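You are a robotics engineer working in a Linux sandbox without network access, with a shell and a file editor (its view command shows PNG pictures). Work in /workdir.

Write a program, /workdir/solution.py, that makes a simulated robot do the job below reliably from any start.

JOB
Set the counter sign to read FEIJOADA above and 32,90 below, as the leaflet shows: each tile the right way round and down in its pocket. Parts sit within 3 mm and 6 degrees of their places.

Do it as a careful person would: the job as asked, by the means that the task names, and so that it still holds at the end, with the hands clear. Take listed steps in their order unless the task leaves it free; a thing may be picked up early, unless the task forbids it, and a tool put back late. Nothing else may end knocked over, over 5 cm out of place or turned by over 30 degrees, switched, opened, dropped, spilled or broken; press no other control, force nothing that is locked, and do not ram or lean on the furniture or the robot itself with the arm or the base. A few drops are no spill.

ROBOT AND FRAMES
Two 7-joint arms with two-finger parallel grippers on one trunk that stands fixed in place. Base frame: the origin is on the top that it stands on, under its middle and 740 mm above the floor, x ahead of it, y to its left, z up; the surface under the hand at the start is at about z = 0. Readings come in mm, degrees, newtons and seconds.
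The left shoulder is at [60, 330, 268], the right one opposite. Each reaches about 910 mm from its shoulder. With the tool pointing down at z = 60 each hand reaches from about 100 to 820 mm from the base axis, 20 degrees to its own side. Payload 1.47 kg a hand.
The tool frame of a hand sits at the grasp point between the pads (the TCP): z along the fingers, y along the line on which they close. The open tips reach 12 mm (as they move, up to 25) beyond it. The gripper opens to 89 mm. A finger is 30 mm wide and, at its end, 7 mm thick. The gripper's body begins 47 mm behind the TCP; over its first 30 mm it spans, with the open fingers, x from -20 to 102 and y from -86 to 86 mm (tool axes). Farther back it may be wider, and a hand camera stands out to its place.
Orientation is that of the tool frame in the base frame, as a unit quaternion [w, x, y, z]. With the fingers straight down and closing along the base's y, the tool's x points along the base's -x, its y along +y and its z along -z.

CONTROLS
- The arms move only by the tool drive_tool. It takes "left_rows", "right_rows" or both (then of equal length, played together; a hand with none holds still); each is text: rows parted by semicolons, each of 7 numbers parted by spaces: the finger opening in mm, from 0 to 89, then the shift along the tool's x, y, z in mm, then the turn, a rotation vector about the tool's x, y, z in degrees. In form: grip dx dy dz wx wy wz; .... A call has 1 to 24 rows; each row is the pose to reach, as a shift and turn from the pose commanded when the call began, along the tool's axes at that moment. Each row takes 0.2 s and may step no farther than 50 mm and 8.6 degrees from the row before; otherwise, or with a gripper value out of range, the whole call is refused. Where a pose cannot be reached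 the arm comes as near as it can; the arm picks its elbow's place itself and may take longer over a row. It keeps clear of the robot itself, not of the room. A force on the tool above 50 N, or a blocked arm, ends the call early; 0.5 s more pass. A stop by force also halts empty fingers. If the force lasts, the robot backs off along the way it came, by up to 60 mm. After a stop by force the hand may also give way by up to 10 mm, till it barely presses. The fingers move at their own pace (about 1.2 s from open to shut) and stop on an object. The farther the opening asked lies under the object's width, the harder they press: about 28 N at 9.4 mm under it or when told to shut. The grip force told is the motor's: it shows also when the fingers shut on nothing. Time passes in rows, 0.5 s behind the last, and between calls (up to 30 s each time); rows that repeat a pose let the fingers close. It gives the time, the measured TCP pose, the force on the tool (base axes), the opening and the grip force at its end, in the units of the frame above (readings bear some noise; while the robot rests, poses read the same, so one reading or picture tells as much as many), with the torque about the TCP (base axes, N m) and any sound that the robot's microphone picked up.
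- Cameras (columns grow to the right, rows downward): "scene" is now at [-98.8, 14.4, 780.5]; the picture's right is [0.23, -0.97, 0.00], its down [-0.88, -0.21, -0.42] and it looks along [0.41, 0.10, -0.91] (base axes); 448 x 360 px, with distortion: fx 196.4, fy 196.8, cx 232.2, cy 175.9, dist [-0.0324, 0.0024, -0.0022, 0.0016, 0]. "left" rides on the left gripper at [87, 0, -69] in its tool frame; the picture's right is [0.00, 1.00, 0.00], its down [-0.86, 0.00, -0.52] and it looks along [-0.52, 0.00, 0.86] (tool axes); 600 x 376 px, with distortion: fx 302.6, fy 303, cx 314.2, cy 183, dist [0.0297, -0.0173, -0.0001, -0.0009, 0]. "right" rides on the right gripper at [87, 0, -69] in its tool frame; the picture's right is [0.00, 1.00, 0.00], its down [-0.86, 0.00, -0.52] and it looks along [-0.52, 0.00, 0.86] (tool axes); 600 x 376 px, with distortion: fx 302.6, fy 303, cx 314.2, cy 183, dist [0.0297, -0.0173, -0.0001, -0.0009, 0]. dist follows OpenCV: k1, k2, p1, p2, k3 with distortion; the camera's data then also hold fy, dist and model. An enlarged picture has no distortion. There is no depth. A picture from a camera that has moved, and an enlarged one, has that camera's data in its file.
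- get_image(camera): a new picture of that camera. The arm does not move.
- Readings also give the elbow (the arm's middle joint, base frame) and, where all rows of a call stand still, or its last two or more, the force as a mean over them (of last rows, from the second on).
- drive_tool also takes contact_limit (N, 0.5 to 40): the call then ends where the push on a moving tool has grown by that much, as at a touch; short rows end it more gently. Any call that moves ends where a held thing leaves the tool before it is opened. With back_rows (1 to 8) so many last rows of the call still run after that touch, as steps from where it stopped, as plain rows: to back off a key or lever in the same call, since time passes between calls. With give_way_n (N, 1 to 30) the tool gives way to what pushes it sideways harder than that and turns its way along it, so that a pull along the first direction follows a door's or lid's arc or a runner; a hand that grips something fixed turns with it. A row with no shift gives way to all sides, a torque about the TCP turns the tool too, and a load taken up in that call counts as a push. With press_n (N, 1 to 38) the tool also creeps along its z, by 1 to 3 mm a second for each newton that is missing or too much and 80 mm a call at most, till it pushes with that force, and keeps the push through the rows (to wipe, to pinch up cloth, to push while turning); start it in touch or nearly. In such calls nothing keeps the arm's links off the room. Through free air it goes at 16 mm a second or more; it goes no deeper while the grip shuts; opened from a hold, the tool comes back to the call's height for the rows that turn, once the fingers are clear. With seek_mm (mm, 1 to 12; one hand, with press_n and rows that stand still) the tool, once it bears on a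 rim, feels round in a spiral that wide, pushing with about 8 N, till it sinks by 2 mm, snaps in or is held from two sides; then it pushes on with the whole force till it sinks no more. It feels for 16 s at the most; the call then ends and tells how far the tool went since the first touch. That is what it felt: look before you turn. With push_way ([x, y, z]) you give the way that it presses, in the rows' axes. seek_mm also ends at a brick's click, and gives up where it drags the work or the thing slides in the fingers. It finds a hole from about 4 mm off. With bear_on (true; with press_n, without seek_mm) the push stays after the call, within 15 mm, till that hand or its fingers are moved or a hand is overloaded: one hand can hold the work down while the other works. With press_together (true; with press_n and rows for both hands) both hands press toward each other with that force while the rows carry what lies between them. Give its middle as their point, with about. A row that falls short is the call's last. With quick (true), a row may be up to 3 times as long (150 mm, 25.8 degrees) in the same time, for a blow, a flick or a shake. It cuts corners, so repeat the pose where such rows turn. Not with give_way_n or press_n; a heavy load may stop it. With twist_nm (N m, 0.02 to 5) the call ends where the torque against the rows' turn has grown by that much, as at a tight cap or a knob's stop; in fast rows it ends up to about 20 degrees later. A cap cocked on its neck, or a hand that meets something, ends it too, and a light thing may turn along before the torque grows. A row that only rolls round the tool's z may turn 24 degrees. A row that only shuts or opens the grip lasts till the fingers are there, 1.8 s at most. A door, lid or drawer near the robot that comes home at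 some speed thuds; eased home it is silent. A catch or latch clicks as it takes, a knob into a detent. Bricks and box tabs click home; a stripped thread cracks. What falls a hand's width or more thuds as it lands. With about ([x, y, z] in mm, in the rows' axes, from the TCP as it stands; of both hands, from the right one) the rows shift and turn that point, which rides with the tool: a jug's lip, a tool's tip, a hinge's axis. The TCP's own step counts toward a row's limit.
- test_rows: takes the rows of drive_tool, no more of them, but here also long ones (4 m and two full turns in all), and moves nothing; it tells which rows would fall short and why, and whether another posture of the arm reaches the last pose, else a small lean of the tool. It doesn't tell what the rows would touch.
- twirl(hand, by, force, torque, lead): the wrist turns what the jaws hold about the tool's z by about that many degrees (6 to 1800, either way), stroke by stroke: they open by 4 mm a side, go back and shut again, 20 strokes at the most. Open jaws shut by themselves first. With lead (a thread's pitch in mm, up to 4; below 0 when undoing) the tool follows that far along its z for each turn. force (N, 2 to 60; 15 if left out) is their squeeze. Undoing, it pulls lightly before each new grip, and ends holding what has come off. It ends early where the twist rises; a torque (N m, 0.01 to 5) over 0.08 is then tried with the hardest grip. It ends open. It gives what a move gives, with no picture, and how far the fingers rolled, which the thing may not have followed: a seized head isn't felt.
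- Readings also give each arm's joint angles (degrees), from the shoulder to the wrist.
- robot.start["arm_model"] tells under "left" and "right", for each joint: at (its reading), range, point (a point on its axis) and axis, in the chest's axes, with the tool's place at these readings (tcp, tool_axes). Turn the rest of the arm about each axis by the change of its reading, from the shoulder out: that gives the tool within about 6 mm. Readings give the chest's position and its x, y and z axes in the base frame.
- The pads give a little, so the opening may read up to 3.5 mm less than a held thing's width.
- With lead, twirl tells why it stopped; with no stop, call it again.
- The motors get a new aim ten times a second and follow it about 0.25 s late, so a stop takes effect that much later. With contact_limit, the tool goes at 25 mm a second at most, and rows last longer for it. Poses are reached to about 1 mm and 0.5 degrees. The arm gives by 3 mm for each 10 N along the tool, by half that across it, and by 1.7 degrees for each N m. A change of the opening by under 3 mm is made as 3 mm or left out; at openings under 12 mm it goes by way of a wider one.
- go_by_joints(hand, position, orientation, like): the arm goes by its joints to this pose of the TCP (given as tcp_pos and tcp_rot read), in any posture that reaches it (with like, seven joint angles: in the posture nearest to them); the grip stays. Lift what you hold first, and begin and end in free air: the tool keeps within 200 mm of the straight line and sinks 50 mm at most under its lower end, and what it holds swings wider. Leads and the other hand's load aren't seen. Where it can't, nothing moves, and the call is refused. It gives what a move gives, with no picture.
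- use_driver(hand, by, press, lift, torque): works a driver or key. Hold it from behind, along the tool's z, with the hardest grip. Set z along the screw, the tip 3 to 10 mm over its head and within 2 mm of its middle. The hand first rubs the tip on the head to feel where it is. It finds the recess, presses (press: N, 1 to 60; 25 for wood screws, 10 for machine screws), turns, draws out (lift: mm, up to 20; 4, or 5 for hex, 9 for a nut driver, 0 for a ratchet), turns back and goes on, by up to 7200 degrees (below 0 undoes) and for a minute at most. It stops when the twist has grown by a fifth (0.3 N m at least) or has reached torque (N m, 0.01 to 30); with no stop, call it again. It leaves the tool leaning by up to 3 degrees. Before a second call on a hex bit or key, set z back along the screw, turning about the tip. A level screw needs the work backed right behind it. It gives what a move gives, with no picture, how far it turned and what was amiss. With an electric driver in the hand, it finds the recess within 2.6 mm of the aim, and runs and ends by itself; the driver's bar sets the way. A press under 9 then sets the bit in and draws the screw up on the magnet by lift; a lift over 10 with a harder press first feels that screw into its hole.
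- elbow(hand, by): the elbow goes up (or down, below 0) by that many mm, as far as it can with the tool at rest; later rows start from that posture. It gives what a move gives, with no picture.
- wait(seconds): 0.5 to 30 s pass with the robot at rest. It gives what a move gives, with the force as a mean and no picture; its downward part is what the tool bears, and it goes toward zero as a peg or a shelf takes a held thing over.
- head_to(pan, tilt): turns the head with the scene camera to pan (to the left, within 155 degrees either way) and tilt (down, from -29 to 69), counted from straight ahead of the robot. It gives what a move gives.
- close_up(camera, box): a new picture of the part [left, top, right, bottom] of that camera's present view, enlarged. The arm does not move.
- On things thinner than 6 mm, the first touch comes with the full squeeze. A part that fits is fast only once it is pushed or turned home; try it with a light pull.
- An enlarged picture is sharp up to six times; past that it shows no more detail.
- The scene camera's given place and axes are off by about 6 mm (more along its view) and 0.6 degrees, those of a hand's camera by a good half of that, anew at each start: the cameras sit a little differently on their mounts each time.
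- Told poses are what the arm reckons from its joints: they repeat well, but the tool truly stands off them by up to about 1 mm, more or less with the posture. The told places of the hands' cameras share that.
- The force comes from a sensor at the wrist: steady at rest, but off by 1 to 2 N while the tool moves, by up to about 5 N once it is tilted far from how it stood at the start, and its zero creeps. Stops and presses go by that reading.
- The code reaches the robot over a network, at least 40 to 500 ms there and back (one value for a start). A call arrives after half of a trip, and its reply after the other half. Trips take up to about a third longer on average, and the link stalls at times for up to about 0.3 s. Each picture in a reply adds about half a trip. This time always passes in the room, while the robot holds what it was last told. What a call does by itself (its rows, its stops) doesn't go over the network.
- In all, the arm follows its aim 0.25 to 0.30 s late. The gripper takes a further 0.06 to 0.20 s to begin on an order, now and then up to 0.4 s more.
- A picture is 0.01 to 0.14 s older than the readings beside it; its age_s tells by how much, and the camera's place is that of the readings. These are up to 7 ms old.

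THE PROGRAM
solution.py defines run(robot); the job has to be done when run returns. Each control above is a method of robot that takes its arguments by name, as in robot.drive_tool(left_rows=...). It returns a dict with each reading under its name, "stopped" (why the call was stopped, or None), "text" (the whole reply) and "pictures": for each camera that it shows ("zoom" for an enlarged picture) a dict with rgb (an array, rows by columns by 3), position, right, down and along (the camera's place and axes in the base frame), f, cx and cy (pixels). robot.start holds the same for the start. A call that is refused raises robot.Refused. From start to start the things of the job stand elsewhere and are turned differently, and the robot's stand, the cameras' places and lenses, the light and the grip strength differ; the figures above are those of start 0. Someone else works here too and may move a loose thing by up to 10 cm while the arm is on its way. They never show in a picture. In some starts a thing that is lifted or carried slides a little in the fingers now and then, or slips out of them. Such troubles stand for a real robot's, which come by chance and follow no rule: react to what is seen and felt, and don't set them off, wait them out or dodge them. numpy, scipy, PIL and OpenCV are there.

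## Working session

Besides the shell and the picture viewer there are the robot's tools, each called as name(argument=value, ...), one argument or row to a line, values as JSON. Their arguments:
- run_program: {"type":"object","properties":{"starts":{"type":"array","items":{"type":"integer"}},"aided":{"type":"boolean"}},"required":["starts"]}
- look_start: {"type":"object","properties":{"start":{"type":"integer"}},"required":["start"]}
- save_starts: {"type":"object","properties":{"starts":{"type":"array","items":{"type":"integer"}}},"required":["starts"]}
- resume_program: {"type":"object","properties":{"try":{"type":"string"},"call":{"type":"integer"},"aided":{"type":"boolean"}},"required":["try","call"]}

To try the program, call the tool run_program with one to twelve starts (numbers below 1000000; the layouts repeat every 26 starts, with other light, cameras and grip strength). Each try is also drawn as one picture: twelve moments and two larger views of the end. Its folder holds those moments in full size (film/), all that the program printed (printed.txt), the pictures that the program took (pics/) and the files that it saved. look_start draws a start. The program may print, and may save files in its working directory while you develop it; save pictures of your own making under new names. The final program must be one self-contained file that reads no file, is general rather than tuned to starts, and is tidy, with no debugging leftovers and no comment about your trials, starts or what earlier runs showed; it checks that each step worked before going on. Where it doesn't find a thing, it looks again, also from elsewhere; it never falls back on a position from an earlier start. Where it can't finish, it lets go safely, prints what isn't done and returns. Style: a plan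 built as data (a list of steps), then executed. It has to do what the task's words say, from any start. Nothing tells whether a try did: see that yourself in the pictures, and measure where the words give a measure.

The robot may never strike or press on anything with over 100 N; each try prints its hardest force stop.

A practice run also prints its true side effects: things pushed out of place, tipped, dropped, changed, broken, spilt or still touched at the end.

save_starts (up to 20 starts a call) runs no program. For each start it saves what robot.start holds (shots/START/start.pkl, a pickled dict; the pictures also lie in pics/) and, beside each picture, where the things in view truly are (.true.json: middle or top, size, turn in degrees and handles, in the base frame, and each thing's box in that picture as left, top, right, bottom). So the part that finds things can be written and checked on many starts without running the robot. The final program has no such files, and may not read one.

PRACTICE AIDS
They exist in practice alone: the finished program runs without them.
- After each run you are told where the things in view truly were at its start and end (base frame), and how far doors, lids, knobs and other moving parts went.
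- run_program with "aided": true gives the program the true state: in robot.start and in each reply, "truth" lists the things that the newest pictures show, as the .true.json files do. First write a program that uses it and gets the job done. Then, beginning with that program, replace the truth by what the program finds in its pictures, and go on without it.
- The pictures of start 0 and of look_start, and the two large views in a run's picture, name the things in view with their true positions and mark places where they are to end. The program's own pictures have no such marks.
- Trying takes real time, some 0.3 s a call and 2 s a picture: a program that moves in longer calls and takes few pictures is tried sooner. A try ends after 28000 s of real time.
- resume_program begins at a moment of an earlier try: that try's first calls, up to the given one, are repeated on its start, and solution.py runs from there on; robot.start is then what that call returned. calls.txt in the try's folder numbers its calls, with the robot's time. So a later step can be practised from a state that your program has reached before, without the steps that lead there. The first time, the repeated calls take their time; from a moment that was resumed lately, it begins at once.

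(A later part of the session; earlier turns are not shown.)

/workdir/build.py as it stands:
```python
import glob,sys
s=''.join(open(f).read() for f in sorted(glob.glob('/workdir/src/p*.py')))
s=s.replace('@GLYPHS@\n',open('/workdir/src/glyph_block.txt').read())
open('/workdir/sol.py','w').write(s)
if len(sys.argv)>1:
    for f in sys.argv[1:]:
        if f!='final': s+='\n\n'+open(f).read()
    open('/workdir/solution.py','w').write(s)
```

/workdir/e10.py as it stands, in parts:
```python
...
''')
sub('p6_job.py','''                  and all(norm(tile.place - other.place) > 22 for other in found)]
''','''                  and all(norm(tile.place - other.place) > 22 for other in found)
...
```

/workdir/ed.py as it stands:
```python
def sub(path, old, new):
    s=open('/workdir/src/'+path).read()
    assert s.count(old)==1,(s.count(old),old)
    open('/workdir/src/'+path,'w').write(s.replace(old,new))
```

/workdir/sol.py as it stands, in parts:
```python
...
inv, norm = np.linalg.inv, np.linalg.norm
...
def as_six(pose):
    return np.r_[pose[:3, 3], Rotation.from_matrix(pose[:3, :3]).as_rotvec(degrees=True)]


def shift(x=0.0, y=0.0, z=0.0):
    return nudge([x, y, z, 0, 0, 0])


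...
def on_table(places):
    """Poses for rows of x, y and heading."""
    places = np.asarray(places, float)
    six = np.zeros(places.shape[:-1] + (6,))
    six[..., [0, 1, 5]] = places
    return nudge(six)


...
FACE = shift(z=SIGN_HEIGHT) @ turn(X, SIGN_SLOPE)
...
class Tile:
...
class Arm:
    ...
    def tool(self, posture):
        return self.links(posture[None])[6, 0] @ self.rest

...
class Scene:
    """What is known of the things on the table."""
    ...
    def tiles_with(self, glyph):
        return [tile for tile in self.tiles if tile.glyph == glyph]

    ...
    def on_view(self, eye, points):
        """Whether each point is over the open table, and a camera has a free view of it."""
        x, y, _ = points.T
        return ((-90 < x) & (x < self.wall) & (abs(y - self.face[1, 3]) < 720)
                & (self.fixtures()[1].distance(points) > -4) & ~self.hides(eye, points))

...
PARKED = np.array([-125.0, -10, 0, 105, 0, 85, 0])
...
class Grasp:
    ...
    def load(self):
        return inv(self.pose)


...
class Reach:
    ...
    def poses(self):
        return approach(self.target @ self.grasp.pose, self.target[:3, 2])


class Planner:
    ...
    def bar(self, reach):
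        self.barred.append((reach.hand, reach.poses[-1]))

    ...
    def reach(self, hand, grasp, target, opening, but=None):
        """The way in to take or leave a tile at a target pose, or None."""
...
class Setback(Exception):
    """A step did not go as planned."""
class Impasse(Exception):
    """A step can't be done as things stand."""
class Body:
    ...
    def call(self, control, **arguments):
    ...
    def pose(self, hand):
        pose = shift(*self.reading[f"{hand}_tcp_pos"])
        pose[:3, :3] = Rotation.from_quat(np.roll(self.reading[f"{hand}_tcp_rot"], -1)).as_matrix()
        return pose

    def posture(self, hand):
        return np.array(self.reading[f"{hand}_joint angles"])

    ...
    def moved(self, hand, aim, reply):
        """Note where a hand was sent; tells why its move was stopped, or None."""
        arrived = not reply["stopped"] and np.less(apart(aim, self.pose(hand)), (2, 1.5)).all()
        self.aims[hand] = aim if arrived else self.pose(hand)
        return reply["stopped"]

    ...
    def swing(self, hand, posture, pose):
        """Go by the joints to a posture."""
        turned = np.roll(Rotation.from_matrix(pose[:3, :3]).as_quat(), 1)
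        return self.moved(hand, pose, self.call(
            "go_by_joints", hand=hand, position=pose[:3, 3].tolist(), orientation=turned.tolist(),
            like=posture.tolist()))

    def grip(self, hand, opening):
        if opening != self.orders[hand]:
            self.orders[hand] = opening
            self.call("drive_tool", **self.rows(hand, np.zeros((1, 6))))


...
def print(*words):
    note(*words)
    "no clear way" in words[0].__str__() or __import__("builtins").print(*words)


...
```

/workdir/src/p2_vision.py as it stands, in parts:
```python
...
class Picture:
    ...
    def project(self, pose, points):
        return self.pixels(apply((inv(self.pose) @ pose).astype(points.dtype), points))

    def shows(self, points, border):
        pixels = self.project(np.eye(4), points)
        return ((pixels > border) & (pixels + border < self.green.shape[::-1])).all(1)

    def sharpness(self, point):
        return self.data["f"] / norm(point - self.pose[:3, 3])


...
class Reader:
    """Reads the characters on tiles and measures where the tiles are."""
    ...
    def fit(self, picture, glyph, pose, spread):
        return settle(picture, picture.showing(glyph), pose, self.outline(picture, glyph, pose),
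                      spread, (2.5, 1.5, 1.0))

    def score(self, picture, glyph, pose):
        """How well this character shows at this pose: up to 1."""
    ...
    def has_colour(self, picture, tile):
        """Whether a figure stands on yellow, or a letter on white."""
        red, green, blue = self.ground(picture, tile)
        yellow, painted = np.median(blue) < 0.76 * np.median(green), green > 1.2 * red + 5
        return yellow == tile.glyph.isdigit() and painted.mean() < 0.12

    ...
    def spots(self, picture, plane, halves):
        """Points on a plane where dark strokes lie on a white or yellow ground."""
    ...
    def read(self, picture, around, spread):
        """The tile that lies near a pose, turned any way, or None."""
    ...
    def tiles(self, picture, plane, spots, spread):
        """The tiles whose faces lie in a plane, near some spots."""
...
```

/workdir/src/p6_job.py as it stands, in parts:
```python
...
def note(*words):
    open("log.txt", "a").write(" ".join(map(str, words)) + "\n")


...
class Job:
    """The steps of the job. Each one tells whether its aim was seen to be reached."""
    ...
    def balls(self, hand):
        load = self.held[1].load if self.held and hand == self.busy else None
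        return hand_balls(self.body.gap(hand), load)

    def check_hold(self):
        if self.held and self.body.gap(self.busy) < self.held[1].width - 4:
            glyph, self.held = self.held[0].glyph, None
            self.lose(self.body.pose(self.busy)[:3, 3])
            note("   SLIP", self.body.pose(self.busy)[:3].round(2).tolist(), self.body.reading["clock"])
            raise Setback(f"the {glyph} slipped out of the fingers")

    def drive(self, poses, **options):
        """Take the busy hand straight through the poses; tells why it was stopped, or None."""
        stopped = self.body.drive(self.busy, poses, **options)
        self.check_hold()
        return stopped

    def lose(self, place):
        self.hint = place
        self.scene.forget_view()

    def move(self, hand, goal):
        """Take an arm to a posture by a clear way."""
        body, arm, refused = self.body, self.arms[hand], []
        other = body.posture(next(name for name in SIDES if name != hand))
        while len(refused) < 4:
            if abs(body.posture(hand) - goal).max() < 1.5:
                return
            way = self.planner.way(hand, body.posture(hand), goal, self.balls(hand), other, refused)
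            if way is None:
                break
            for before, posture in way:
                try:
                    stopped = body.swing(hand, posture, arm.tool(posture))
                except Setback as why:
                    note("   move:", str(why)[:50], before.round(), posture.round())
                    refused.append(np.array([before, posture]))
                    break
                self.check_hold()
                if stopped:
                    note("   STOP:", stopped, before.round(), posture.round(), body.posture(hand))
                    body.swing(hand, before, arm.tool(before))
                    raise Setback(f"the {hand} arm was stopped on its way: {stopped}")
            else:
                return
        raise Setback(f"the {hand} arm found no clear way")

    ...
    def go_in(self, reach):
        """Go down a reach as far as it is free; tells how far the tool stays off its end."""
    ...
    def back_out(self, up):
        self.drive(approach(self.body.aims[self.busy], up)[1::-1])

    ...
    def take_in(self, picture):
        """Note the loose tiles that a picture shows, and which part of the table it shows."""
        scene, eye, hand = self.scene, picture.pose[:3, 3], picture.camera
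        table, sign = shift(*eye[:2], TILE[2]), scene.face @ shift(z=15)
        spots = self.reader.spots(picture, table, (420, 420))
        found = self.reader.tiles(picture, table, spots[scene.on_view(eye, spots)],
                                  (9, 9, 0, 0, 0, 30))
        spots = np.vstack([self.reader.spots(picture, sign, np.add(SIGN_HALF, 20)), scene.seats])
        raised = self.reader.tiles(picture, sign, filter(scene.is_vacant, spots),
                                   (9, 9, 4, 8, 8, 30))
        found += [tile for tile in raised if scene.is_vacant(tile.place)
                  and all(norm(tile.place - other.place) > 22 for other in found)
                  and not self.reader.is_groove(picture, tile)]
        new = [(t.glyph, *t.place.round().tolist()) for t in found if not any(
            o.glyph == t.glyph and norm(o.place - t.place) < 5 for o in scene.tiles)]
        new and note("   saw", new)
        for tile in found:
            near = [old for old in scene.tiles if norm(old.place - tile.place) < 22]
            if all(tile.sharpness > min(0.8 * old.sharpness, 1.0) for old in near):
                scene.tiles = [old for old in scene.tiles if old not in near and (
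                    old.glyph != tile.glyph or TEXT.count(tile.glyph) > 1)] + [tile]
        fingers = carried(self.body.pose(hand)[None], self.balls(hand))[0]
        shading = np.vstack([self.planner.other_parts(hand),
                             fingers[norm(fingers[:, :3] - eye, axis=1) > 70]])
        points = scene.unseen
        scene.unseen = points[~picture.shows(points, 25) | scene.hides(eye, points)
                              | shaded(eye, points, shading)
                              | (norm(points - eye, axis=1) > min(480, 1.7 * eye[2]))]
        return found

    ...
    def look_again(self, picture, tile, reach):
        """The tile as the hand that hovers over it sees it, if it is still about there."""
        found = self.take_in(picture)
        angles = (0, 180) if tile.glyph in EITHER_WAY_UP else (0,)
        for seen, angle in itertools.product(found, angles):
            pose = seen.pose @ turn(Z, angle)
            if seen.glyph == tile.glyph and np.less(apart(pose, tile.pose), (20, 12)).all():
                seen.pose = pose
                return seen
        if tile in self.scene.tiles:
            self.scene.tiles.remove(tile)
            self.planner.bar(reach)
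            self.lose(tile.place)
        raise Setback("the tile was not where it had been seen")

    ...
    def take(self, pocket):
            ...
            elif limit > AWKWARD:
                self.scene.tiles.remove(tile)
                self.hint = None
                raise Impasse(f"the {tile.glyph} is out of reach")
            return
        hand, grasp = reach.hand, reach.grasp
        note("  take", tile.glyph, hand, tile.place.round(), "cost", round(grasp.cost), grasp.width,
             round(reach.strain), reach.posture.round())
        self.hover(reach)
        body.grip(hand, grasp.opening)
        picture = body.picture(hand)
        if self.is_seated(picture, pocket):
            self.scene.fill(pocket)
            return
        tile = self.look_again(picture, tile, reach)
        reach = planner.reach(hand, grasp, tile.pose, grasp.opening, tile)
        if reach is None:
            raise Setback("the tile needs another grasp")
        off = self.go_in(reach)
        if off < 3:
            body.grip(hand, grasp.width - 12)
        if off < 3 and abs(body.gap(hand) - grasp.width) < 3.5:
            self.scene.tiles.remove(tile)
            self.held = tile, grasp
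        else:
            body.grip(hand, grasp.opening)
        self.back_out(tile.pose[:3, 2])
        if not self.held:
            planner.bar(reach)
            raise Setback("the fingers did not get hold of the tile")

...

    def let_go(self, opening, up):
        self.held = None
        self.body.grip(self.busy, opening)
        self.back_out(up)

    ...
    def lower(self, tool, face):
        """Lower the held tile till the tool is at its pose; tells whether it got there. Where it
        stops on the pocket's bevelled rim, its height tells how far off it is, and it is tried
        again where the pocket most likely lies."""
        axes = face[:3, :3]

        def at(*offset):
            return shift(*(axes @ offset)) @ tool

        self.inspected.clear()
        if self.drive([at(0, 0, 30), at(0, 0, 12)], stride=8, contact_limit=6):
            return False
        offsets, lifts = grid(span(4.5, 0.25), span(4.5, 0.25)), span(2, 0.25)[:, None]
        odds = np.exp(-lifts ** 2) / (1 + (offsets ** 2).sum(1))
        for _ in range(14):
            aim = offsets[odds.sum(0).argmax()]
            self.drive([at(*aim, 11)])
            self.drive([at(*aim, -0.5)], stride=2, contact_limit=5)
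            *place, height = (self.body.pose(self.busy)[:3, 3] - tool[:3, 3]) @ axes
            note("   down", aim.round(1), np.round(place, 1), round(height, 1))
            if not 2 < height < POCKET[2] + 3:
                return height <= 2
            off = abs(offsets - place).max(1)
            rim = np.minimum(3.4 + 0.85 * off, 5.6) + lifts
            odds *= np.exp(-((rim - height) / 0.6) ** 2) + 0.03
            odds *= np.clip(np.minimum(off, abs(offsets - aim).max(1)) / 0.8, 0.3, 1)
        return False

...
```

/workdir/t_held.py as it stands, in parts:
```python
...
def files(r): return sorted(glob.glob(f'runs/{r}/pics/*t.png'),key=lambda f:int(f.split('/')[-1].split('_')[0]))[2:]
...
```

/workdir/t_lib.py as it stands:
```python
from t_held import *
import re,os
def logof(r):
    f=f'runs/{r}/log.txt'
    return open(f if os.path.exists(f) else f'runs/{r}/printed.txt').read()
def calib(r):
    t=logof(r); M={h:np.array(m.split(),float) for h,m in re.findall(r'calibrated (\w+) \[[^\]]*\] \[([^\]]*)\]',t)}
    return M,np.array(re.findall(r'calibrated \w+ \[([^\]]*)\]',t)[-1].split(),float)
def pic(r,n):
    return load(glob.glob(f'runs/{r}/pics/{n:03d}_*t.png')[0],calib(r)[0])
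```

```bash
cd /workdir; grep -v pic runs/021_start23/log.txt | grep -B5 -A5 -E "lie well" | cut -c1-150;  grep -v pic runs/021_start23/log.txt | grep -B5 -A34 -E "A slipped" | cut -c1-150; grep -h -A6 SLIP runs/021*/log.txt | grep -E "SLIP|saw" | cut -c1-150
```

```text
   saw [('I', 612.0, 427.0, 18.0)]
  take I left [612. 427.  18.] cost 49 42.0 8 [-17.  33.   2.  90.  11.  67.  45.]
   in False [ 0.1 -0.2  0.7  0.1  0.2 -0.5]
  insert 16 [ 48. -26.   3. 156. -24.  55. -23.]
   held I [-13.97   0.    -7.8    0.   -24.     0.  ] [0.38 0.42] 0.97
set the I: the tile does not lie well in the fingers
  lay [130.  20.  18.] [ 73. -24.  -4. 164.  21.  36.  97.]
   held I [-1.11  0.14  0.58 -0.09  0.07 -0.05] [0.93 0.93] 0.97
   in True [-0.6  0.4 -0.2 -0.1 -0.3  0.1]
  take I right [130.  20.  18.] cost 45 42.0 31 [  70.   14.   -0.  120.   12.   74. -162.]
   in False [-0.4 -0.1 -0.1  0.   0.2  0. ]
   saw [('9', 357.0, -276.0, 18.0)]
   in False [ 0.3  0.9  0.2  0.   0.1 -0. ]
  insert 13 [ 62.  -4.  -1. 137. -20.  41. -14.]
   STOPPED go_by_joints 574.8 stopped (left hand): the held thing left the tool; the commanded pose is now the measured one
   SLIP [[-0.39, -0.9, 0.2, 402.1], [-0.92, 0.38, -0.1, -119.5], [0.01, -0.22, -0.97, 221.0]] 574.8
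set the A: the A slipped out of the fingers
   search A [ 360. -109.   18.] 1063 True
   saw [('A', 414.0, -144.0, 18.0)]
  take A left [ 414. -144.   18.] cost 0 42.0 0 [ 53.  30.  -0.  96.   0.  54. -60.]
   seated A [ 5.9  2.7 -0.3 -2.5  0.1 -5.9] 0.31
   in False [ 0.1 -0.3 -0.  -0.2 -0.1  0.1]
  insert 13 [ 62.  -4.  -1. 137. -20.  41. -14.]
   held A [-0.08 -0.09 -0.21  0.03  0.27 -0.01] [0.89 0.9 ] 1.0
   sign [ 0.01  0.05 -0.15  0.02] 56
   down [0. 0.] [-0.1  0.2] 4.0
   down [0.8 0. ] [0.8 0.4] 8.9
   down [-0.2 -0.8] [-0.3 -0.3] 3.7
   down [ 0.5 -0.8] [ 0.4 -0.9] 8.8
   down [-1.  0.] [-0.8 -0.4] 3.8
   down [-1.   0.5] [-0.9  0.4] 3.7
   down [0. 1.] [-0.5  0.3] 3.7
   down [-1.2 -0.5] [-0.6  0.3] 3.8
   down [-1.8  0.8] [-2.7  0.2] 9.5
set the A: the tile did not go down into its pocket
  insert 13 [ 62.  -4.  -1. 137. -20.  41. -14.]
   held A [-0.15  0.13 -3.94 -0.01  1.41 -0.01] [0.01 0.94] 1.0
   sign [ 0.15 -0.12  0.03  0.04] 57
   down [0. 0.] [-0.2  0.5] 4.1
   down [0.8 0. ] [-0.1 -0.8] 4.4
   down [-1.   0.2] [-0.1  0.8] 4.8
   down [-1.  -0.5] [-1.1 -0.3] -0.1
   seated A [-1.1 -0.6 -1.4 -0.4  0.4  0.2] 0.99
  drag 3 right [167. 305.  18.] [55. 95.  0.] 42 [ 53.  28.  23. 112.  54.  23. -96.]
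   in False [-0.5  0.5 -0.6 -0.2  0.   0.1]
   touch True [ 1.1  0.1 -0.4]
   drawn None [54.7 96.1 -1.1]
  take 3 left [222. 401.  18.] cost 49 32.0 29 [-11. -41.   1. 171.  -9.  63. 149.]
   in False [-0.2  0.1 -0.2  0.1  0.2  0.2]
  insert 3 [  45.  -36.    1.  164.    0.   52. -135.]
   held 3 [-0.17  0.65 -0.69  0.11 -0.   -0.  ] [0.97 0.97] -0.0
   SLIP [[-0.72, -0.08, -0.69, 366.0], [0.02, 0.99, -0.14, 222.6], [0.7, -0.12, -0.71, 140.4]] 172.7
   saw [('I', 399.0, 601.0, 18.0), ('E', 221.0, 132.0, 38.0)]
   SLIP [[-0.01, -0.97, 0.26, 308.7], [-1.0, 0.01, -0.0, 22.0], [0.0, -0.26, -0.97, 153.7]] 321.6
   saw [('O', 234.0, 29.0, 44.0)]
   SLIP [[-0.2, 0.97, -0.1, 228.5], [0.98, 0.2, 0.04, 456.0], [0.06, -0.09, -0.99, 147.8]] 499.6
   saw [('3', 227.0, 467.0, 18.0), ('P', 248.0, 663.0, 18.0)]
   SLIP [[-0.39, -0.9, 0.2, 402.1], [-0.92, 0.38, -0.1, -119.5], [0.01, -0.22, -0.97, 221.0]] 574.8
   saw [('A', 414.0, -144.0, 18.0)]
```

```bash
cd /workdir; grep -v pic runs/021_start42/log.txt | grep -E "search|saw|take|calib" | cut -c1-130 | head -60; grep -E "calib|held|sign \[|down" runs/021_start27/log.txt | head -42 | cut -c1-100
```

```text
calibrated right [306.39  50.18 -90.07] [ 1.6   0.1  -3.73 -0.13  0.17  0.02] [236, 240, 233] 0.37
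   saw [('9', 163.0, -224.0, 18.0), ('E', 295.0, -188.0, 18.0), ('J', 322.0, 310.0, 18.0), ('F', 409.0, -266.0, 18.0), ('R', 421.0
calibrated left [305.72  49.99 -89.74] [-0.57  1.65  5.55  0.13 -0.17 -0.02] [233, 240, 233] 0.35
  take F left [ 410. -266.   18.] cost 0 42.0 0 [60. 53. -0. 57.  0. 70. 52.]
   saw [('A', 279.0, -426.0, 18.0), ('D', 458.0, -333.0, 18.0)]
  take E left [ 296. -189.   18.] cost 0 42.0 0 [ 66.  27.  -0. 102.   0.  51. 123.]
   saw [('2', 257.0, -314.0, 18.0)]
   search I [  60. -160.   18.] 761 True
   search I [240. 410.  18.] 717 True
   saw [('P', 250.0, 461.0, 18.0), ('A', 262.0, 352.0, 18.0), ('0', 392.0, 502.0, 18.0)]
   search I [ 60. 200.  18.] 628 True
   search I [480. 380.  18.] 604 True
   saw [('I', 418.0, 367.0, 18.0)]
  take I left [418. 367.  18.] cost 0 42.0 0 [ -6.  -9.   0. 149.  -0.  40. 100.]
   saw [('5', 335.0, 379.0, 18.0)]
  take J left [321. 308.  18.] cost 0 42.0 8 [  5. -32.   0. 167.   0.  44. 102.]
   search O [ 600. -280.   18.] 521 True
   search O [-60.  50.  18.] 429 False
   search O [ 240. -400.   18.] 419 True
   search O [630. 380.  18.] 337 True
   search O [  0. 410.  18.] 282 True
   search O [ -30. -160.   18.] 250 True
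   search O [330. 620.  18.] 235 True
   search O [-30. 170.  18.] 179 True
   search O [ 540. -220.   18.] 174 True
   search O [720.  20.  18.] 160 False
   search O [   0. -490.   18.] 155 True
   search O [ 390. -580.   18.] 123 True
   search O [ 30. 620.  18.] 85 True
   search O [ 150. -340.   18.] 56 False
   search O [-30. -40.  18.] 54 False
   search O [120. 380.  18.] 52 False
   search O [ 720. -130.   18.] 50 False
   search O [-30. 290.  18.] 47 False
   search O [ -30. -370.   18.] 45 False
   search O [720. 110.  18.] 42 False
   search O [ 330. -310.   18.] 40 True
   search O [ 630. -610.   18.] 39 True
   search O [  90. -250.   18.] 25 True
   search O [630. 260.  18.] 24 True
   search O [  60. -400.   18.] 23 False
   search O [540. 440.  18.] 21 True
   search O [630. 710.  18.] 20 True
   search O [ 90. 680.  18.] 12 True
   search O [ 720. -490.   18.] 4 True
   search O [  60. -610.   18.] 2 True
   search O [720. 710.  18.] 1 True
   search O [330.  50.  80.] 1065 True
   search O [ 420. -130.   18.] 865 True
   saw [('O', 440.0, -99.0, 18.0)]
  take O left [440. -99.  18.] cost 19 42.0 40 [  26.   46.   32.   75.  -17.   79. -155.]
  take A right [260. 352.  18.] cost 0 42.0 43 [ 63.  65.  29.  41. -27.  79.  82.]
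  take D right [ 458. -332.   18.] cost 0 42.0 0 [ -0.  -2.   0. 142.   0.  41. -64.]
  take A right [ 278. -425.   18.] cost 0 42.0 20 [-24. -38.   0. 171.   0.  47.  18.]
  take 3 right [157. 223.  18.] cost 0 42.0 0 [ 80.  25.   0. 104.  -0.  51. 142.]
  take 2 left [ 257. -314.   18.] cost 0 42.0 0 [ 73.  48.  -0.  66.   0.  66. 152.]
  take 9 left [ 163. -223.   18.] cost 19 42.0 11 [ 74.  17.   4. 121.  12.  29. -39.]
  take 0 left [391. 501.  18.] cost 0 42.0 0 [-27.  -7.   0. 147.  -0.  40.  61.]
calibrated right [306.05 250.28 -89.63] [-2.81 -0.07  3.58 -0.39  0.27  0.07] [231, 240, 234] 0.31
calibrated left [307.09 250.4  -90.6 ] [-1.09 -0.7   5.34  0.11 -0.02 -0.01] [234, 240, 234] 0.4
   held F [ 0.43 -0.08  1.27 -0.09  0.42  0.03] [0.92 0.92] -1.0
   sign [ 0.59 -2.1  -1.12 -0.21] 100
   down [0. 0.] [0.1 0.4] 7.0
   down [ 0.  -2.2] [ 0.1 -1.7] 6.9
   down [-2.5  0. ] [-2.3 -0.7] 7.9
   down [2.2 0. ] [ 1.6 -0.2] 1.8
   held E [-0.12  0.12  0.69  0.08 -0.    0.02] [0.87 0.87] 1.0
   sign [ 0.48  1.77 -0.27  0.13] 72
   down [0. 0.] [ 0.4 -0.5] 5.3
   down [0. 1.] [-0.6  1.6] 6.5
   down [-0.8 -1. ] [ 0.3 -0.9] 4.7
   down [ 0.2 -1.8] [-0.8 -2.4] 6.1
   down [-0.2 -0.8] [ 0.1 -0.3] 0.7
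   held I [0.69 0.13 1.42 0.03 0.1  0.03] [0.9  0.44] 1.0
   sign [0.27 0.33 0.15 0.07] 90
   down [0. 0.] [ 0.4 -0.1] 5.6
   down [-1.2  0. ] [-1.8  0.3] 6.3
   down [0.8 1.5] [1.  1.4] 6.1
   down [ 0.8 -1.8] [ 1.  -1.6] 0.3
   held J [-1.21  0.22  0.53 -0.01 -0.21 -0.03] [0.91 0.92] 1.0
   sign [ 0.01  0.07  0.2  -0.12] 104
   down [0. 0.] [ 0.1 -0.6] 5.3
   down [0. 1.] [0.2 2.2] 6.6
   down [-1.  -0.5] [-1.4 -1.8] 6.4
   down [ 1.  -0.2] [1.2 1.2] 6.7
   down [ 1.  -1.2] [ 0.9 -1.6] 0.3
   held O [-0.7   0.14  1.53  0.06 -0.34  0.03] [0.91 0.91] 1.0
   sign [-0.62  0.33  0.02 -0.  ] 118
   down [0. 0.] [-0.4  0.3] 6.1
   down [1.8 0. ] [ 1.8 -0.3] 5.7
   down [-0.2 -2. ] [ 0.4 -1.9] 0.6
   held A [-1.23  0.16  0.21  0.06 -0.04  0.03] [0.89 0.9 ] 1.0
   sign [ 0.56  0.11 -0.16 -0.02] 110
   down [0. 0.] [ 0.3 -0.7] 5.4
   down [0. 1.] [0.5 1.9] 6.7
   down [-1.  -0.8] [-1.5 -0.3] 6.0
   down [ 0.5 -1.8] [ 0.7 -1.8] 0.8
   held D [ 0.3   0.04 -0.16  0.02  0.13 -0.04] [0.95 0.95] -1.0
   sign [-0.49 -2.89  0.4   1.04] 68
   down [0. 0.] [0.3 0.5] -0.5
```

```bash
cd /workdir; cat > t_miss.py <<'EOF'
from t_lib import *
from builtins import print
import pickle
r=sys.argv[1]; g=sys.argv[2]; L=pickle.load(open('layouts.pkl','rb')); l=L[int(r.split('start')[1])%26]; M,truth=calib(r); rd=Reader()
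sc=Scene(); sc.face=on_table(truth)@FACE; sc.leaflet=on_table(l['leaflet']); sc.wall=truth[0]+470
_,x,y,w=[t for t in l['tiles'] if t[0]==g][0]; pose=shift(z=18)@on_table([x,y,w]); crops=[]
for f in files(r)[:int(sys.argv[3])]:
    p=load(f,M); c=pose[:3,3]; eye=p.pose[:3,3]
    if p.shows(c[None],10)[0]:
        sp=rd.spots(p,shift(*eye[:2],18),(420,420)); d=norm(sp-c,axis=1).min() if len(sp) else -1; q=rd.fit(p,g,pose,(9,9,0,0,0,30))
        print(f.split('/')[-1],'sharp %.2f spot %.0f score %.2f'%(p.sharpness(c),d,rd.score(p,g,q)),'colour',rd.has_colour(p,Tile(g,q)),'view',sc.on_view(eye,c[None]),eye.round())
        u,v=p.project(np.eye(4),c[None])[0]; crops.append(cv2.resize(cv2.getRectSubPix(p.rgb,(100,100),(float(u),float(v))),(200,200)))
cv2.imwrite('view/m.png',np.hstack(crops[:8])[...,::-1])
EOF
python3 t_miss.py 021_start42 O 50
```

```text
017_right.png sharp 0.75 spot 28 score 0.15 colour True view [ True] [304. 101. 339.]
021_right.png sharp 0.75 spot 91 score 0.03 colour True view [ True] [253.  51. 338.]
027_right.png sharp 0.83 spot 0 score 0.00 colour True view [ True] [302.  -0. 338.]
036_left.png sharp 0.77 spot 6 score 0.65 colour True view [ True] [306.  97. 329.]
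042_left.png sharp 0.78 spot 82 score 0.03 colour True view [ True] [260.  48. 330.]
045_left.png sharp 0.86 spot 3 score 0.00 colour True view [ True] [308.   2. 329.]
051_left.png sharp 1.26 spot 10 score 0.00 colour True view [ True] [ 492. -276.  173.]
227_left.png sharp 1.15 spot 4 score 0.00 colour True view [ True] [ 408. -177.  266.]
249_left.png sharp 0.85 spot 5 score 0.00 colour True view [False] [ 219. -226.  267.]
307_left.png sharp 0.82 spot 7 score 0.53 colour True view [ True] [375.  23. 361.]
311_left.png sharp 1.05 spot 1 score 0.98 colour True view [ True] [ 379. -108.  299.]
316_left.png sharp 1.66 spot 2 score 0.99 colour True view [ True] [398. -74. 194.]
352_right.png sharp 0.97 spot 65 score -0.07 colour False view [ True] [284.  79. 223.][ WARN:0@2.096] global loadsave.cpp:1063 imwrite_ Unsupported depth image for selected encoder is fallbacked to CV_8U.
```

View /workdir/view/m.png

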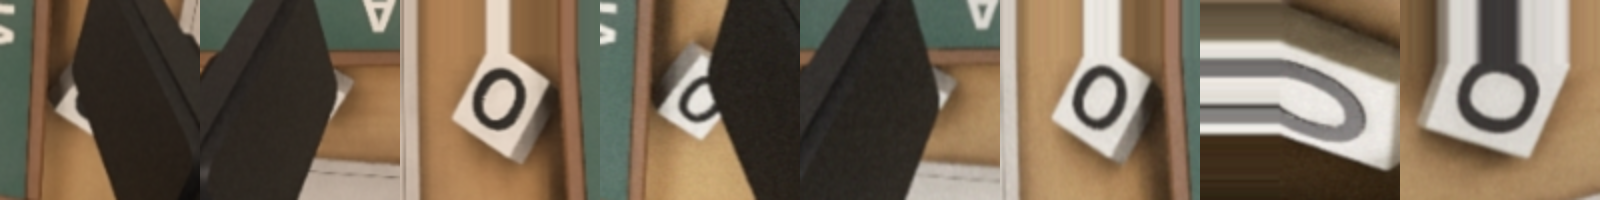

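```bash
cd /workdir; cat > e11.py <<'EOF'
from ed import sub
sub('p6_job.py','picture.shows(points, 25)','picture.shows(points, 38)')
sub('p6_job.py','POCKET[2] + 3:','POCKET[2] + 2.3:')
s=open('src/p6_job.py').read()
a=s.index('        self.hover(reach)\n        self.planner.bar(reach)\n        _, close, touch'); b=s.index('    def let_go')
s=s[:a]+'''        self.hover(reach)
        self.planner.bar(reach)
        touch = reach.poses[-1]
        felt = self.go_in(reach) < 4 and self.drive([shift(z=-4) @ touch], stride=1, contact_limit=4)
        if felt:
            self.drive([shift(*step) @ body.aims[hand]], stride=7, press_n=7,
                       push_way=(touch[:3, :3].T @ -Z).tolist())
            note("   drawn", body.reading["stopped"], (body.pose(hand) - touch)[:3, 3].round(1))
        tile.pose = shift(*(body.pose(hand) - touch)[:2, 3]) @ tile.pose
        tile.sharpness = 0.0
        self.back_out(Z)
        if not felt:
            self.forget(tile)
            raise Setback("the tile was not felt where it had been seen")

'''+s[b:]
open('src/p6_job.py','w').write(s)
sub('p6_job.py','''    def move(self, hand, goal):''','''    def forget(self, tile):
        self.scene.tiles.remove(tile)
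        self.lose(tile.place)

    def move(self, hand, goal):''')
sub('p6_job.py','''            self.scene.tiles.remove(tile)
            self.planner.bar(reach)
            self.lose(tile.place)
''','''            self.forget(tile)
            self.planner.bar(reach)
''')
EOF
python3 e11.py
cat > dev5.py <<'EOF'
# practice: let each tile fall once on its way to the sign
import time as _t
_rng = np.random.default_rng(int(_t.time()))
_hover, _find = Job.hover, Job.find
DROPS = {}
NAMES = dict(zip("3290", ("figure three", "figure two", "figure nine", "figure zero")))
def truth_of(job, glyph):
    name = NAMES.get(glyph, "letter " + glyph.lower())
    return [(t["centre"], t["yaw"], t["tilt"], t["size"]) for t in job.body.reading.get("truth", []) if t["name"].startswith(name + " ")]
def hover(self, reach):
    k = len(self.scene.seated), self.held and self.held[0].glyph
    if self.held and reach.target[2, 3] > 30 and DROPS.get(k, 0) < PER_TILE:
        DROPS[k] = DROPS.get(k, 0) + 1
        hand, body = self.busy, self.body; arm = self.arms[hand]
        way = self.planner.way(hand, body.posture(hand), reach.posture, self.balls(hand), PARKED)
        if way:
            at = _rng.uniform(0.15, 1.2) * len(way); i = min(int(at), len(way) - 1); f = min(at - i, 1)
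            for a, b in way[:i]: body.swing(hand, b, arm.tool(b))
            a, b = way[i]; q = a + f * (b - a); back = a + max(f - 0.25, 0) * (b - a)
            body.swing(hand, back, arm.tool(back)); self.check_hold()
            goal = arm.tool(q); six = as_six(inv(body.aims[hand]) @ goal)
            n = max(int(max(norm(six[:3]) / 48, norm(six[3:]) / 8.2)) + 1, 3)
            rows = "; ".join(" ".join(f"{v:.2f}" for v in (body.orders[hand] if j < max(n - 4, 0) else 70, *(six * (j + 1) / n))) for j in range(n))
            body.orders[hand] = 70
            body.moved(hand, goal, body.call("drive_tool", **{hand + "_rows": rows}))
            body.grip(hand, 25)
            note("   DROP", k[1], goal[:3, 3].round(), "speed", round(norm(six[:3]) / n * 5), "tilt", round(np.degrees(np.arccos((goal @ self.held[1].load)[2, 2]))))
            self.check_hold()
    _hover(self, reach)
Job.hover = hover
_take_in = Job.take_in
def take_in(self, picture):
    found = _take_in(self, picture)
    if self.hint is not None and getattr(self, "want", None):
        note("   TRUE", self.want, truth_of(self, self.want))
        self.views += 1
        if self.views > 7 and not self.scene.tiles_with(self.want):
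            self.hint = None
            raise Impasse("LOST")
    return found
Job.take_in = take_in
def find(self, glyph):
    self.want, self.views = glyph, 0
    try: return _find(self, glyph)
    finally: self.want = None
Job.find = find
_plan = make_plan
def make_plan(job): return _plan(job)[:17]
PER_TILE = 2
EOF
python3 build.py dev5.py
```

```text
(no output)
```

run_program(
  starts=[16,22,11,13],
  aided=true,
)

```text
start 16: the program ran to its end; ended at 1464 s after 913 calls; force stops 0; side effects: none; picture: runs/022_start16/film.png
truly, at the start (base frame, mm): letter f tile middle [408.0, -266.0, 9.0], turned -8.0 degrees; letter e tile middle [295.0, -188.0, 9.0], turned 58.0 degrees; letter i tile middle [418.0, 368.0, 9.0], turned 106.0 degrees; letter j tile middle [321.0, 309.0, 9.0], turned 97.0 degrees; letter o tile middle [441.0, -99.0, 9.0], turned -34.0 degrees; letter a tile middle [261.0, 352.0, 9.0], turned -180.0 degrees; letter d tile middle [458.0, -333.0, 9.0], turned -115.0 degrees; letter a tile middle [279.0, -425.0, 9.0], turned 137.0 degrees; figure three tile middle [157.0, 223.0, 9.0], turned 118.0 degrees; figure two tile middle [257.0, -314.0, 9.0], turned 79.0 degrees; figure nine tile middle [163.0, -224.0, 9.0], turned -106.0 degrees; figure zero tile middle [391.0, 500.0, 9.0], turned -92.0 degrees; sign leaflet middle [597.0, 38.0, 133.0], turned -95.0 degrees; counter sign middle [306.0, 50.0, 36.0], turned -90.0 degrees; letter r tile middle [420.0, 300.0, 9.0], turned -93.0 degrees
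truly, at the end (base frame, mm): letter f tile middle [326.0, 190.0, 56.0], turned -90.0 degrees; letter e tile middle [326.0, 150.0, 56.0], turned -90.0 degrees; letter i tile middle [327.0, 110.0, 57.0], turned -90.0 degrees; letter j tile middle [119.0, 14.0, 9.0], turned -79.0 degrees; letter o tile middle [326.0, 30.0, 56.0], turned -90.0 degrees; letter a tile middle [83.0, -78.0, 9.0], turned -127.0 degrees; letter d tile middle [327.0, -50.0, 57.0], turned -90.0 degrees; letter a tile middle [327.0, -10.0, 57.0], turned -90.0 degrees; figure three tile middle [257.0, 90.0, 38.0], turned -90.0 degrees; figure two tile middle [257.0, 50.0, 38.0], turned -90.0 degrees; figure nine tile middle [257.0, -6.0, 38.0], turned -90.0 degrees; figure zero tile middle [75.0, -140.0, 9.0], turned -12.0 degrees
set the F: the F slipped out of the fingers
set the F: the F slipped out of the fingers
set the E: the E slipped out of the fingers
set the E: the E slipped out of the fingers
set the E: the tile needs another grasp
set the I: the I slipped out of the fingers
set the I: the I slipped out of the fingers
set the J: the fingers did not get hold of the tile
set the J: the tile was not where it had been seen
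set the J: the J slipped out of the fingers
set the J: the J slipped out of the fingers
set the J: LOST
set the O: the O slipped out of the fingers
set the O: the tile was not where it had been seen
set the O: the O slipped out of the fingers
set the A: the A slipped out of the fingers
set the A: the A slipped out of the fingers
set the D: the D slipped out of the fingers
set the D: the tile was not where it had been seen
set the D: the D slipped out of the fingers
set the A: the A slipped out of the fingers
set the A: the A slipped out of the fingers
set the A: LOST
set the 3: the 3 slipped out of the fingers
set the 3: the 3 slipped out of the fingers
set the 2: the 2 slipped out of the fingers
set the 2: the 2 slipped out of the fingers
set the 9: the 9 slipped out of the fingers
set the 9: the fingers did not get hold of the tile
set the 9: the fingers did not get hold of the tile
set the 9: the fingers did not get hold of the tile
set the 9: the 9 slipped out of the fingers
set the 0: the 0 slipped out of the fingers
set the 0: the 0 slipped out of the fingers
set the 0: LOST
Not done: J, A, 0 not set.

start 22: the program ran to its end; ended at 1712 s after 858 calls; force stops 0; side effects: none; picture: runs/022_start22/film.png
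truly, at the start (base frame, mm): letter f tile middle [429.0, -31.0, 9.0], turned 68.0 degrees; letter e tile middle [205.0, -77.0, 9.0], turned -17.0 degrees; letter i tile middle [415.0, 606.0, 9.0], turned -48.0 degrees; letter j tile middle [256.0, 496.0, 9.0], turned 159.0 degrees; letter o tile middle [335.0, -8.0, 9.0], turned -162.0 degrees; letter d tile middle [344.0, -280.0, 9.0], turned -8.0 degrees; letter a tile middle [208.0, -217.0, 9.0], turned -58.0 degrees; figure two tile middle [458.0, -93.0, 9.0], turned 83.0 degrees; figure nine tile middle [285.0, -84.0, 9.0], turned -85.0 degrees; figure zero tile middle [347.0, 712.0, 9.0], turned -165.0 degrees; counter sign middle [306.0, 250.0, 36.0], turned -90.0 degrees; sign leaflet middle [576.0, 237.0, 133.0], turned -91.0 degrees; letter r tile middle [420.0, 500.0, 9.0], turned -93.0 degrees
truly, at the end (base frame, mm): letter f tile middle [435.0, 255.0, 16.0], turned 61.0 degrees; letter e tile middle [326.0, 350.0, 56.0], turned -90.0 degrees; letter i tile middle [357.0, 537.0, 9.0], turned 175.0 degrees; letter j tile middle [189.0, 401.0, 9.0], turned 117.0 degrees; letter o tile middle [174.0, 119.0, 16.0], turned 138.0 degrees; letter a tile middle [326.0, 190.0, 56.0], turned -90.0 degrees; letter d tile middle [231.0, -129.0, 9.0], turned -167.0 degrees; letter a tile middle [257.0, 154.0, 38.0], turned -90.0 degrees; figure three tile middle [257.0, 290.0, 38.0], turned -90.0 degrees; figure two tile middle [298.0, 156.0, 58.0], turned -134.0 degrees; figure nine tile middle [257.0, 194.0, 38.0], turned -90.0 degrees
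set the F: the F slipped out of the fingers
set the F: the F slipped out of the fingers
set the F: LOST
set the E: the E slipped out of the fingers
set the E: the E slipped out of the fingers
set the I: the I slipped out of the fingers
set the I: LOST
set the J: the J slipped out of the fingers
set the J: LOST
set the O: the O slipped out of the fingers
set the O: LOST
set the A: the A slipped out of the fingers
set the A: the A slipped out of the fingers
set the D: the D slipped out of the fingers
set the D: LOST
set the A: the A slipped out of the fingers
set the A: the tile needs another grasp
set the A: the A is out of reach
set the 3: the 3 slipped out of the fingers
set the 3: the 3 slipped out of the fingers
set the 2: the tile was not where it had been seen
set the 2: the 2 slipped out of the fingers
set the 2: the 2 slipped out of the fingers
set the 2: the 2 is out of reach
set the 9: the 9 slipped out of the fingers
set the 9: the 9 slipped out of the fingers
Not done: F, I, J, O, D, A, 2, 0 not set.

start 11: the program ran to its end; ended at 1640 s after 821 calls; force stops 0; side effects: none; picture: runs/022_start11/film.png
truly, at the start (base frame, mm): letter f tile middle [444.0, -129.0, 9.0], turned -78.0 degrees; letter e tile middle [210.0, -71.0, 9.0], turned -1.0 degrees; letter i tile middle [570.0, 481.0, 9.0], turned -26.0 degrees; letter j tile middle [351.0, 413.0, 9.0], turned -78.0 degrees; letter o tile middle [286.0, -96.0, 9.0], turned -176.0 degrees; letter d tile middle [346.0, -224.0, 9.0], turned 90.0 degrees; letter a tile middle [179.0, -295.0, 9.0], turned -135.0 degrees; figure three tile middle [231.0, 380.0, 9.0], turned -147.0 degrees; figure two tile middle [352.0, -123.0, 9.0], turned -85.0 degrees; figure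 nine tile middle [202.0, -187.0, 9.0], turned -15.0 degrees; figure zero tile middle [237.0, 497.0, 9.0], turned 94.0 degrees; counter sign middle [306.0, 150.0, 36.0], turned -90.0 degrees; sign leaflet middle [607.0, 130.0, 133.0], turned -96.0 degrees; letter r tile middle [420.0, 400.0, 9.0], turned -93.0 degrees
truly, at the end (base frame, mm): letter f tile middle [326.0, 290.0, 56.0], turned -90.0 degrees; letter e tile middle [146.0, 195.0, 9.0], turned -178.0 degrees; letter i tile middle [570.0, 481.0, 9.0], turned -26.0 degrees; letter j tile middle [378.0, 426.0, 16.0], turned 60.0 degrees; letter o tile middle [326.0, 130.0, 56.0], turned -90.0 degrees; letter a tile middle [327.0, 10.0, 57.0], turned -90.0 degrees; letter d tile middle [379.0, -170.0, 16.0], turned -173.0 degrees; letter a tile middle [326.0, 90.0, 56.0], turned -90.0 degrees; figure three tile middle [155.0, 290.0, 9.0], turned 115.0 degrees; figure two tile middle [177.0, 155.0, 16.0], turned -92.0 degrees; figure nine tile middle [142.0, 127.0, 9.0], turned 148.0 degrees; figure zero tile middle [243.0, 380.0, 16.0], turned -43.0 degrees
set the F: the F slipped out of the fingers
set the F: the F slipped out of the fingers
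set the E: the E slipped out of the fingers
set the E: the tile was not felt where it had been seen
set the E: the tile was not felt where it had been seen
set the E: the E slipped out of the fingers
set the E: LOST
set the I: the tile was not felt where it had been seen
set the I: the I is out of reach
set the J: the J slipped out of the fingers
set the J: the tile needs another grasp
set the J: the J slipped out of the fingers
set the J: LOST
set the O: the O slipped out of the fingers
set the O: the O slipped out of the fingers
set the A: the A slipped out of the fingers
set the A: the A slipped out of the fingers
set the D: the D slipped out of the fingers
set the D: LOST
set the A: the A slipped out of the fingers
set the A: the A slipped out of the fingers
set the 3: the tile was not where it had been seen
set the 3: the 3 slipped out of the fingers
set the 3: the 3 slipped out of the fingers
set the 3: LOST
set the 2: the 2 slipped out of the fingers
set the 2: the 2 slipped out of the fingers
set the 2: LOST
set the 9: the 9 slipped out of the fingers
set the 9: the 9 slipped out of the fingers
set the 9: LOST
set the 0: the 0 slipped out of the fingers
set the 0: LOST
Not done: E, I, J, D, 3, 2, 9, 0 not set.

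start 13: the program ran to its end; ended at 1893 s after 1047 calls; force stops 0; side effects: none; picture: runs/022_start13/film.png
truly, at the start (base frame, mm): letter f tile middle [492.0, -315.0, 9.0], turned 164.0 degrees; letter e tile middle [237.0, -195.0, 9.0], turned 79.0 degrees; letter i tile middle [556.0, 312.0, 9.0], turned 50.0 degrees; letter j tile middle [278.0, 281.0, 9.0], turned -30.0 degrees; letter o tile middle [367.0, -205.0, 9.0], turned 118.0 degrees; letter a tile middle [194.0, 329.0, 9.0], turned -1.0 degrees; letter d tile middle [350.0, -446.0, 9.0], turned 117.0 degrees; letter a tile middle [278.0, -348.0, 9.0], turned -85.0 degrees; figure three tile middle [97.0, 157.0, 9.0], turned 38.0 degrees; figure two tile middle [401.0, -287.0, 9.0], turned -12.0 degrees; figure nine tile middle [173.0, -311.0, 9.0], turned 157.0 degrees; figure zero tile middle [397.0, 443.0, 9.0], turned -80.0 degrees; counter sign middle [306.0, 50.0, 36.0], turned -90.0 degrees; sign leaflet middle [569.0, -2.0, 133.0], turned -84.0 degrees
truly, at the end (base frame, mm): letter f tile middle [327.0, 190.0, 57.0], turned -90.0 degrees; letter e tile middle [326.0, 150.0, 56.0], turned -90.0 degrees; letter i tile middle [431.0, 156.0, 9.0], turned 82.0 degrees; letter j tile middle [326.0, 70.0, 56.0], turned -90.0 degrees; letter o tile middle [326.0, 30.0, 56.0], turned 90.0 degrees; letter a tile middle [99.0, 49.0, 9.0], turned 42.0 degrees; letter d tile middle [326.0, -50.0, 56.0], turned -90.0 degrees; letter a tile middle [327.0, -11.0, 57.0], turned -90.0 degrees; figure three tile middle [57.0, 50.0, 18.0], turned -87.0 degrees; figure two tile middle [257.0, 50.0, 38.0], turned -90.0 degrees; figure nine tile middle [257.0, -7.0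, 38.0], turned -90.0 degrees; figure zero tile middle [140.0, -45.0, 9.0], turned -67.0 degrees
set the F: the F slipped out of the fingers
set the F: the F slipped out of the fingers
set the E: the E slipped out of the fingers
set the E: the E slipped out of the fingers
set the I: the I slipped out of the fingers
set the I: the tile was not where it had been seen
set the I: the tile was not where it had been seen
set the I: the I slipped out of the fingers
the right arm was stopped on its way: stopped (right hand): the held thing left the tool; the commanded pose is now the measured one
set the I: the I is out of reach
set the J: the J slipped out of the fingers
set the J: the J slipped out of the fingers
set the O: the O slipped out of the fingers
set the O: the O slipped out of the fingers
set the A: the A slipped out of the fingers
set the A: the A slipped out of the fingers
set the D: the D slipped out of the fingers
set the D: the D slipped out of the fingers
set the A: no tile A is to be seen
set the 3: the 3 slipped out of the fingers
set the 3: LOST
set the 2: the 2 slipped out of the fingers
set the 2: the 2 slipped out of the fingers
set the 2: the tile was not where it had been seen
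set the 9: the 9 slipped out of the fingers
set the 9: the 9 slipped out of the fingers
set the 0: the 0 slipped out of the fingers
set the 0: the 0 slipped out of the fingers
set the 0: LOST
Not done: I, A, 3, 0 not set.
```

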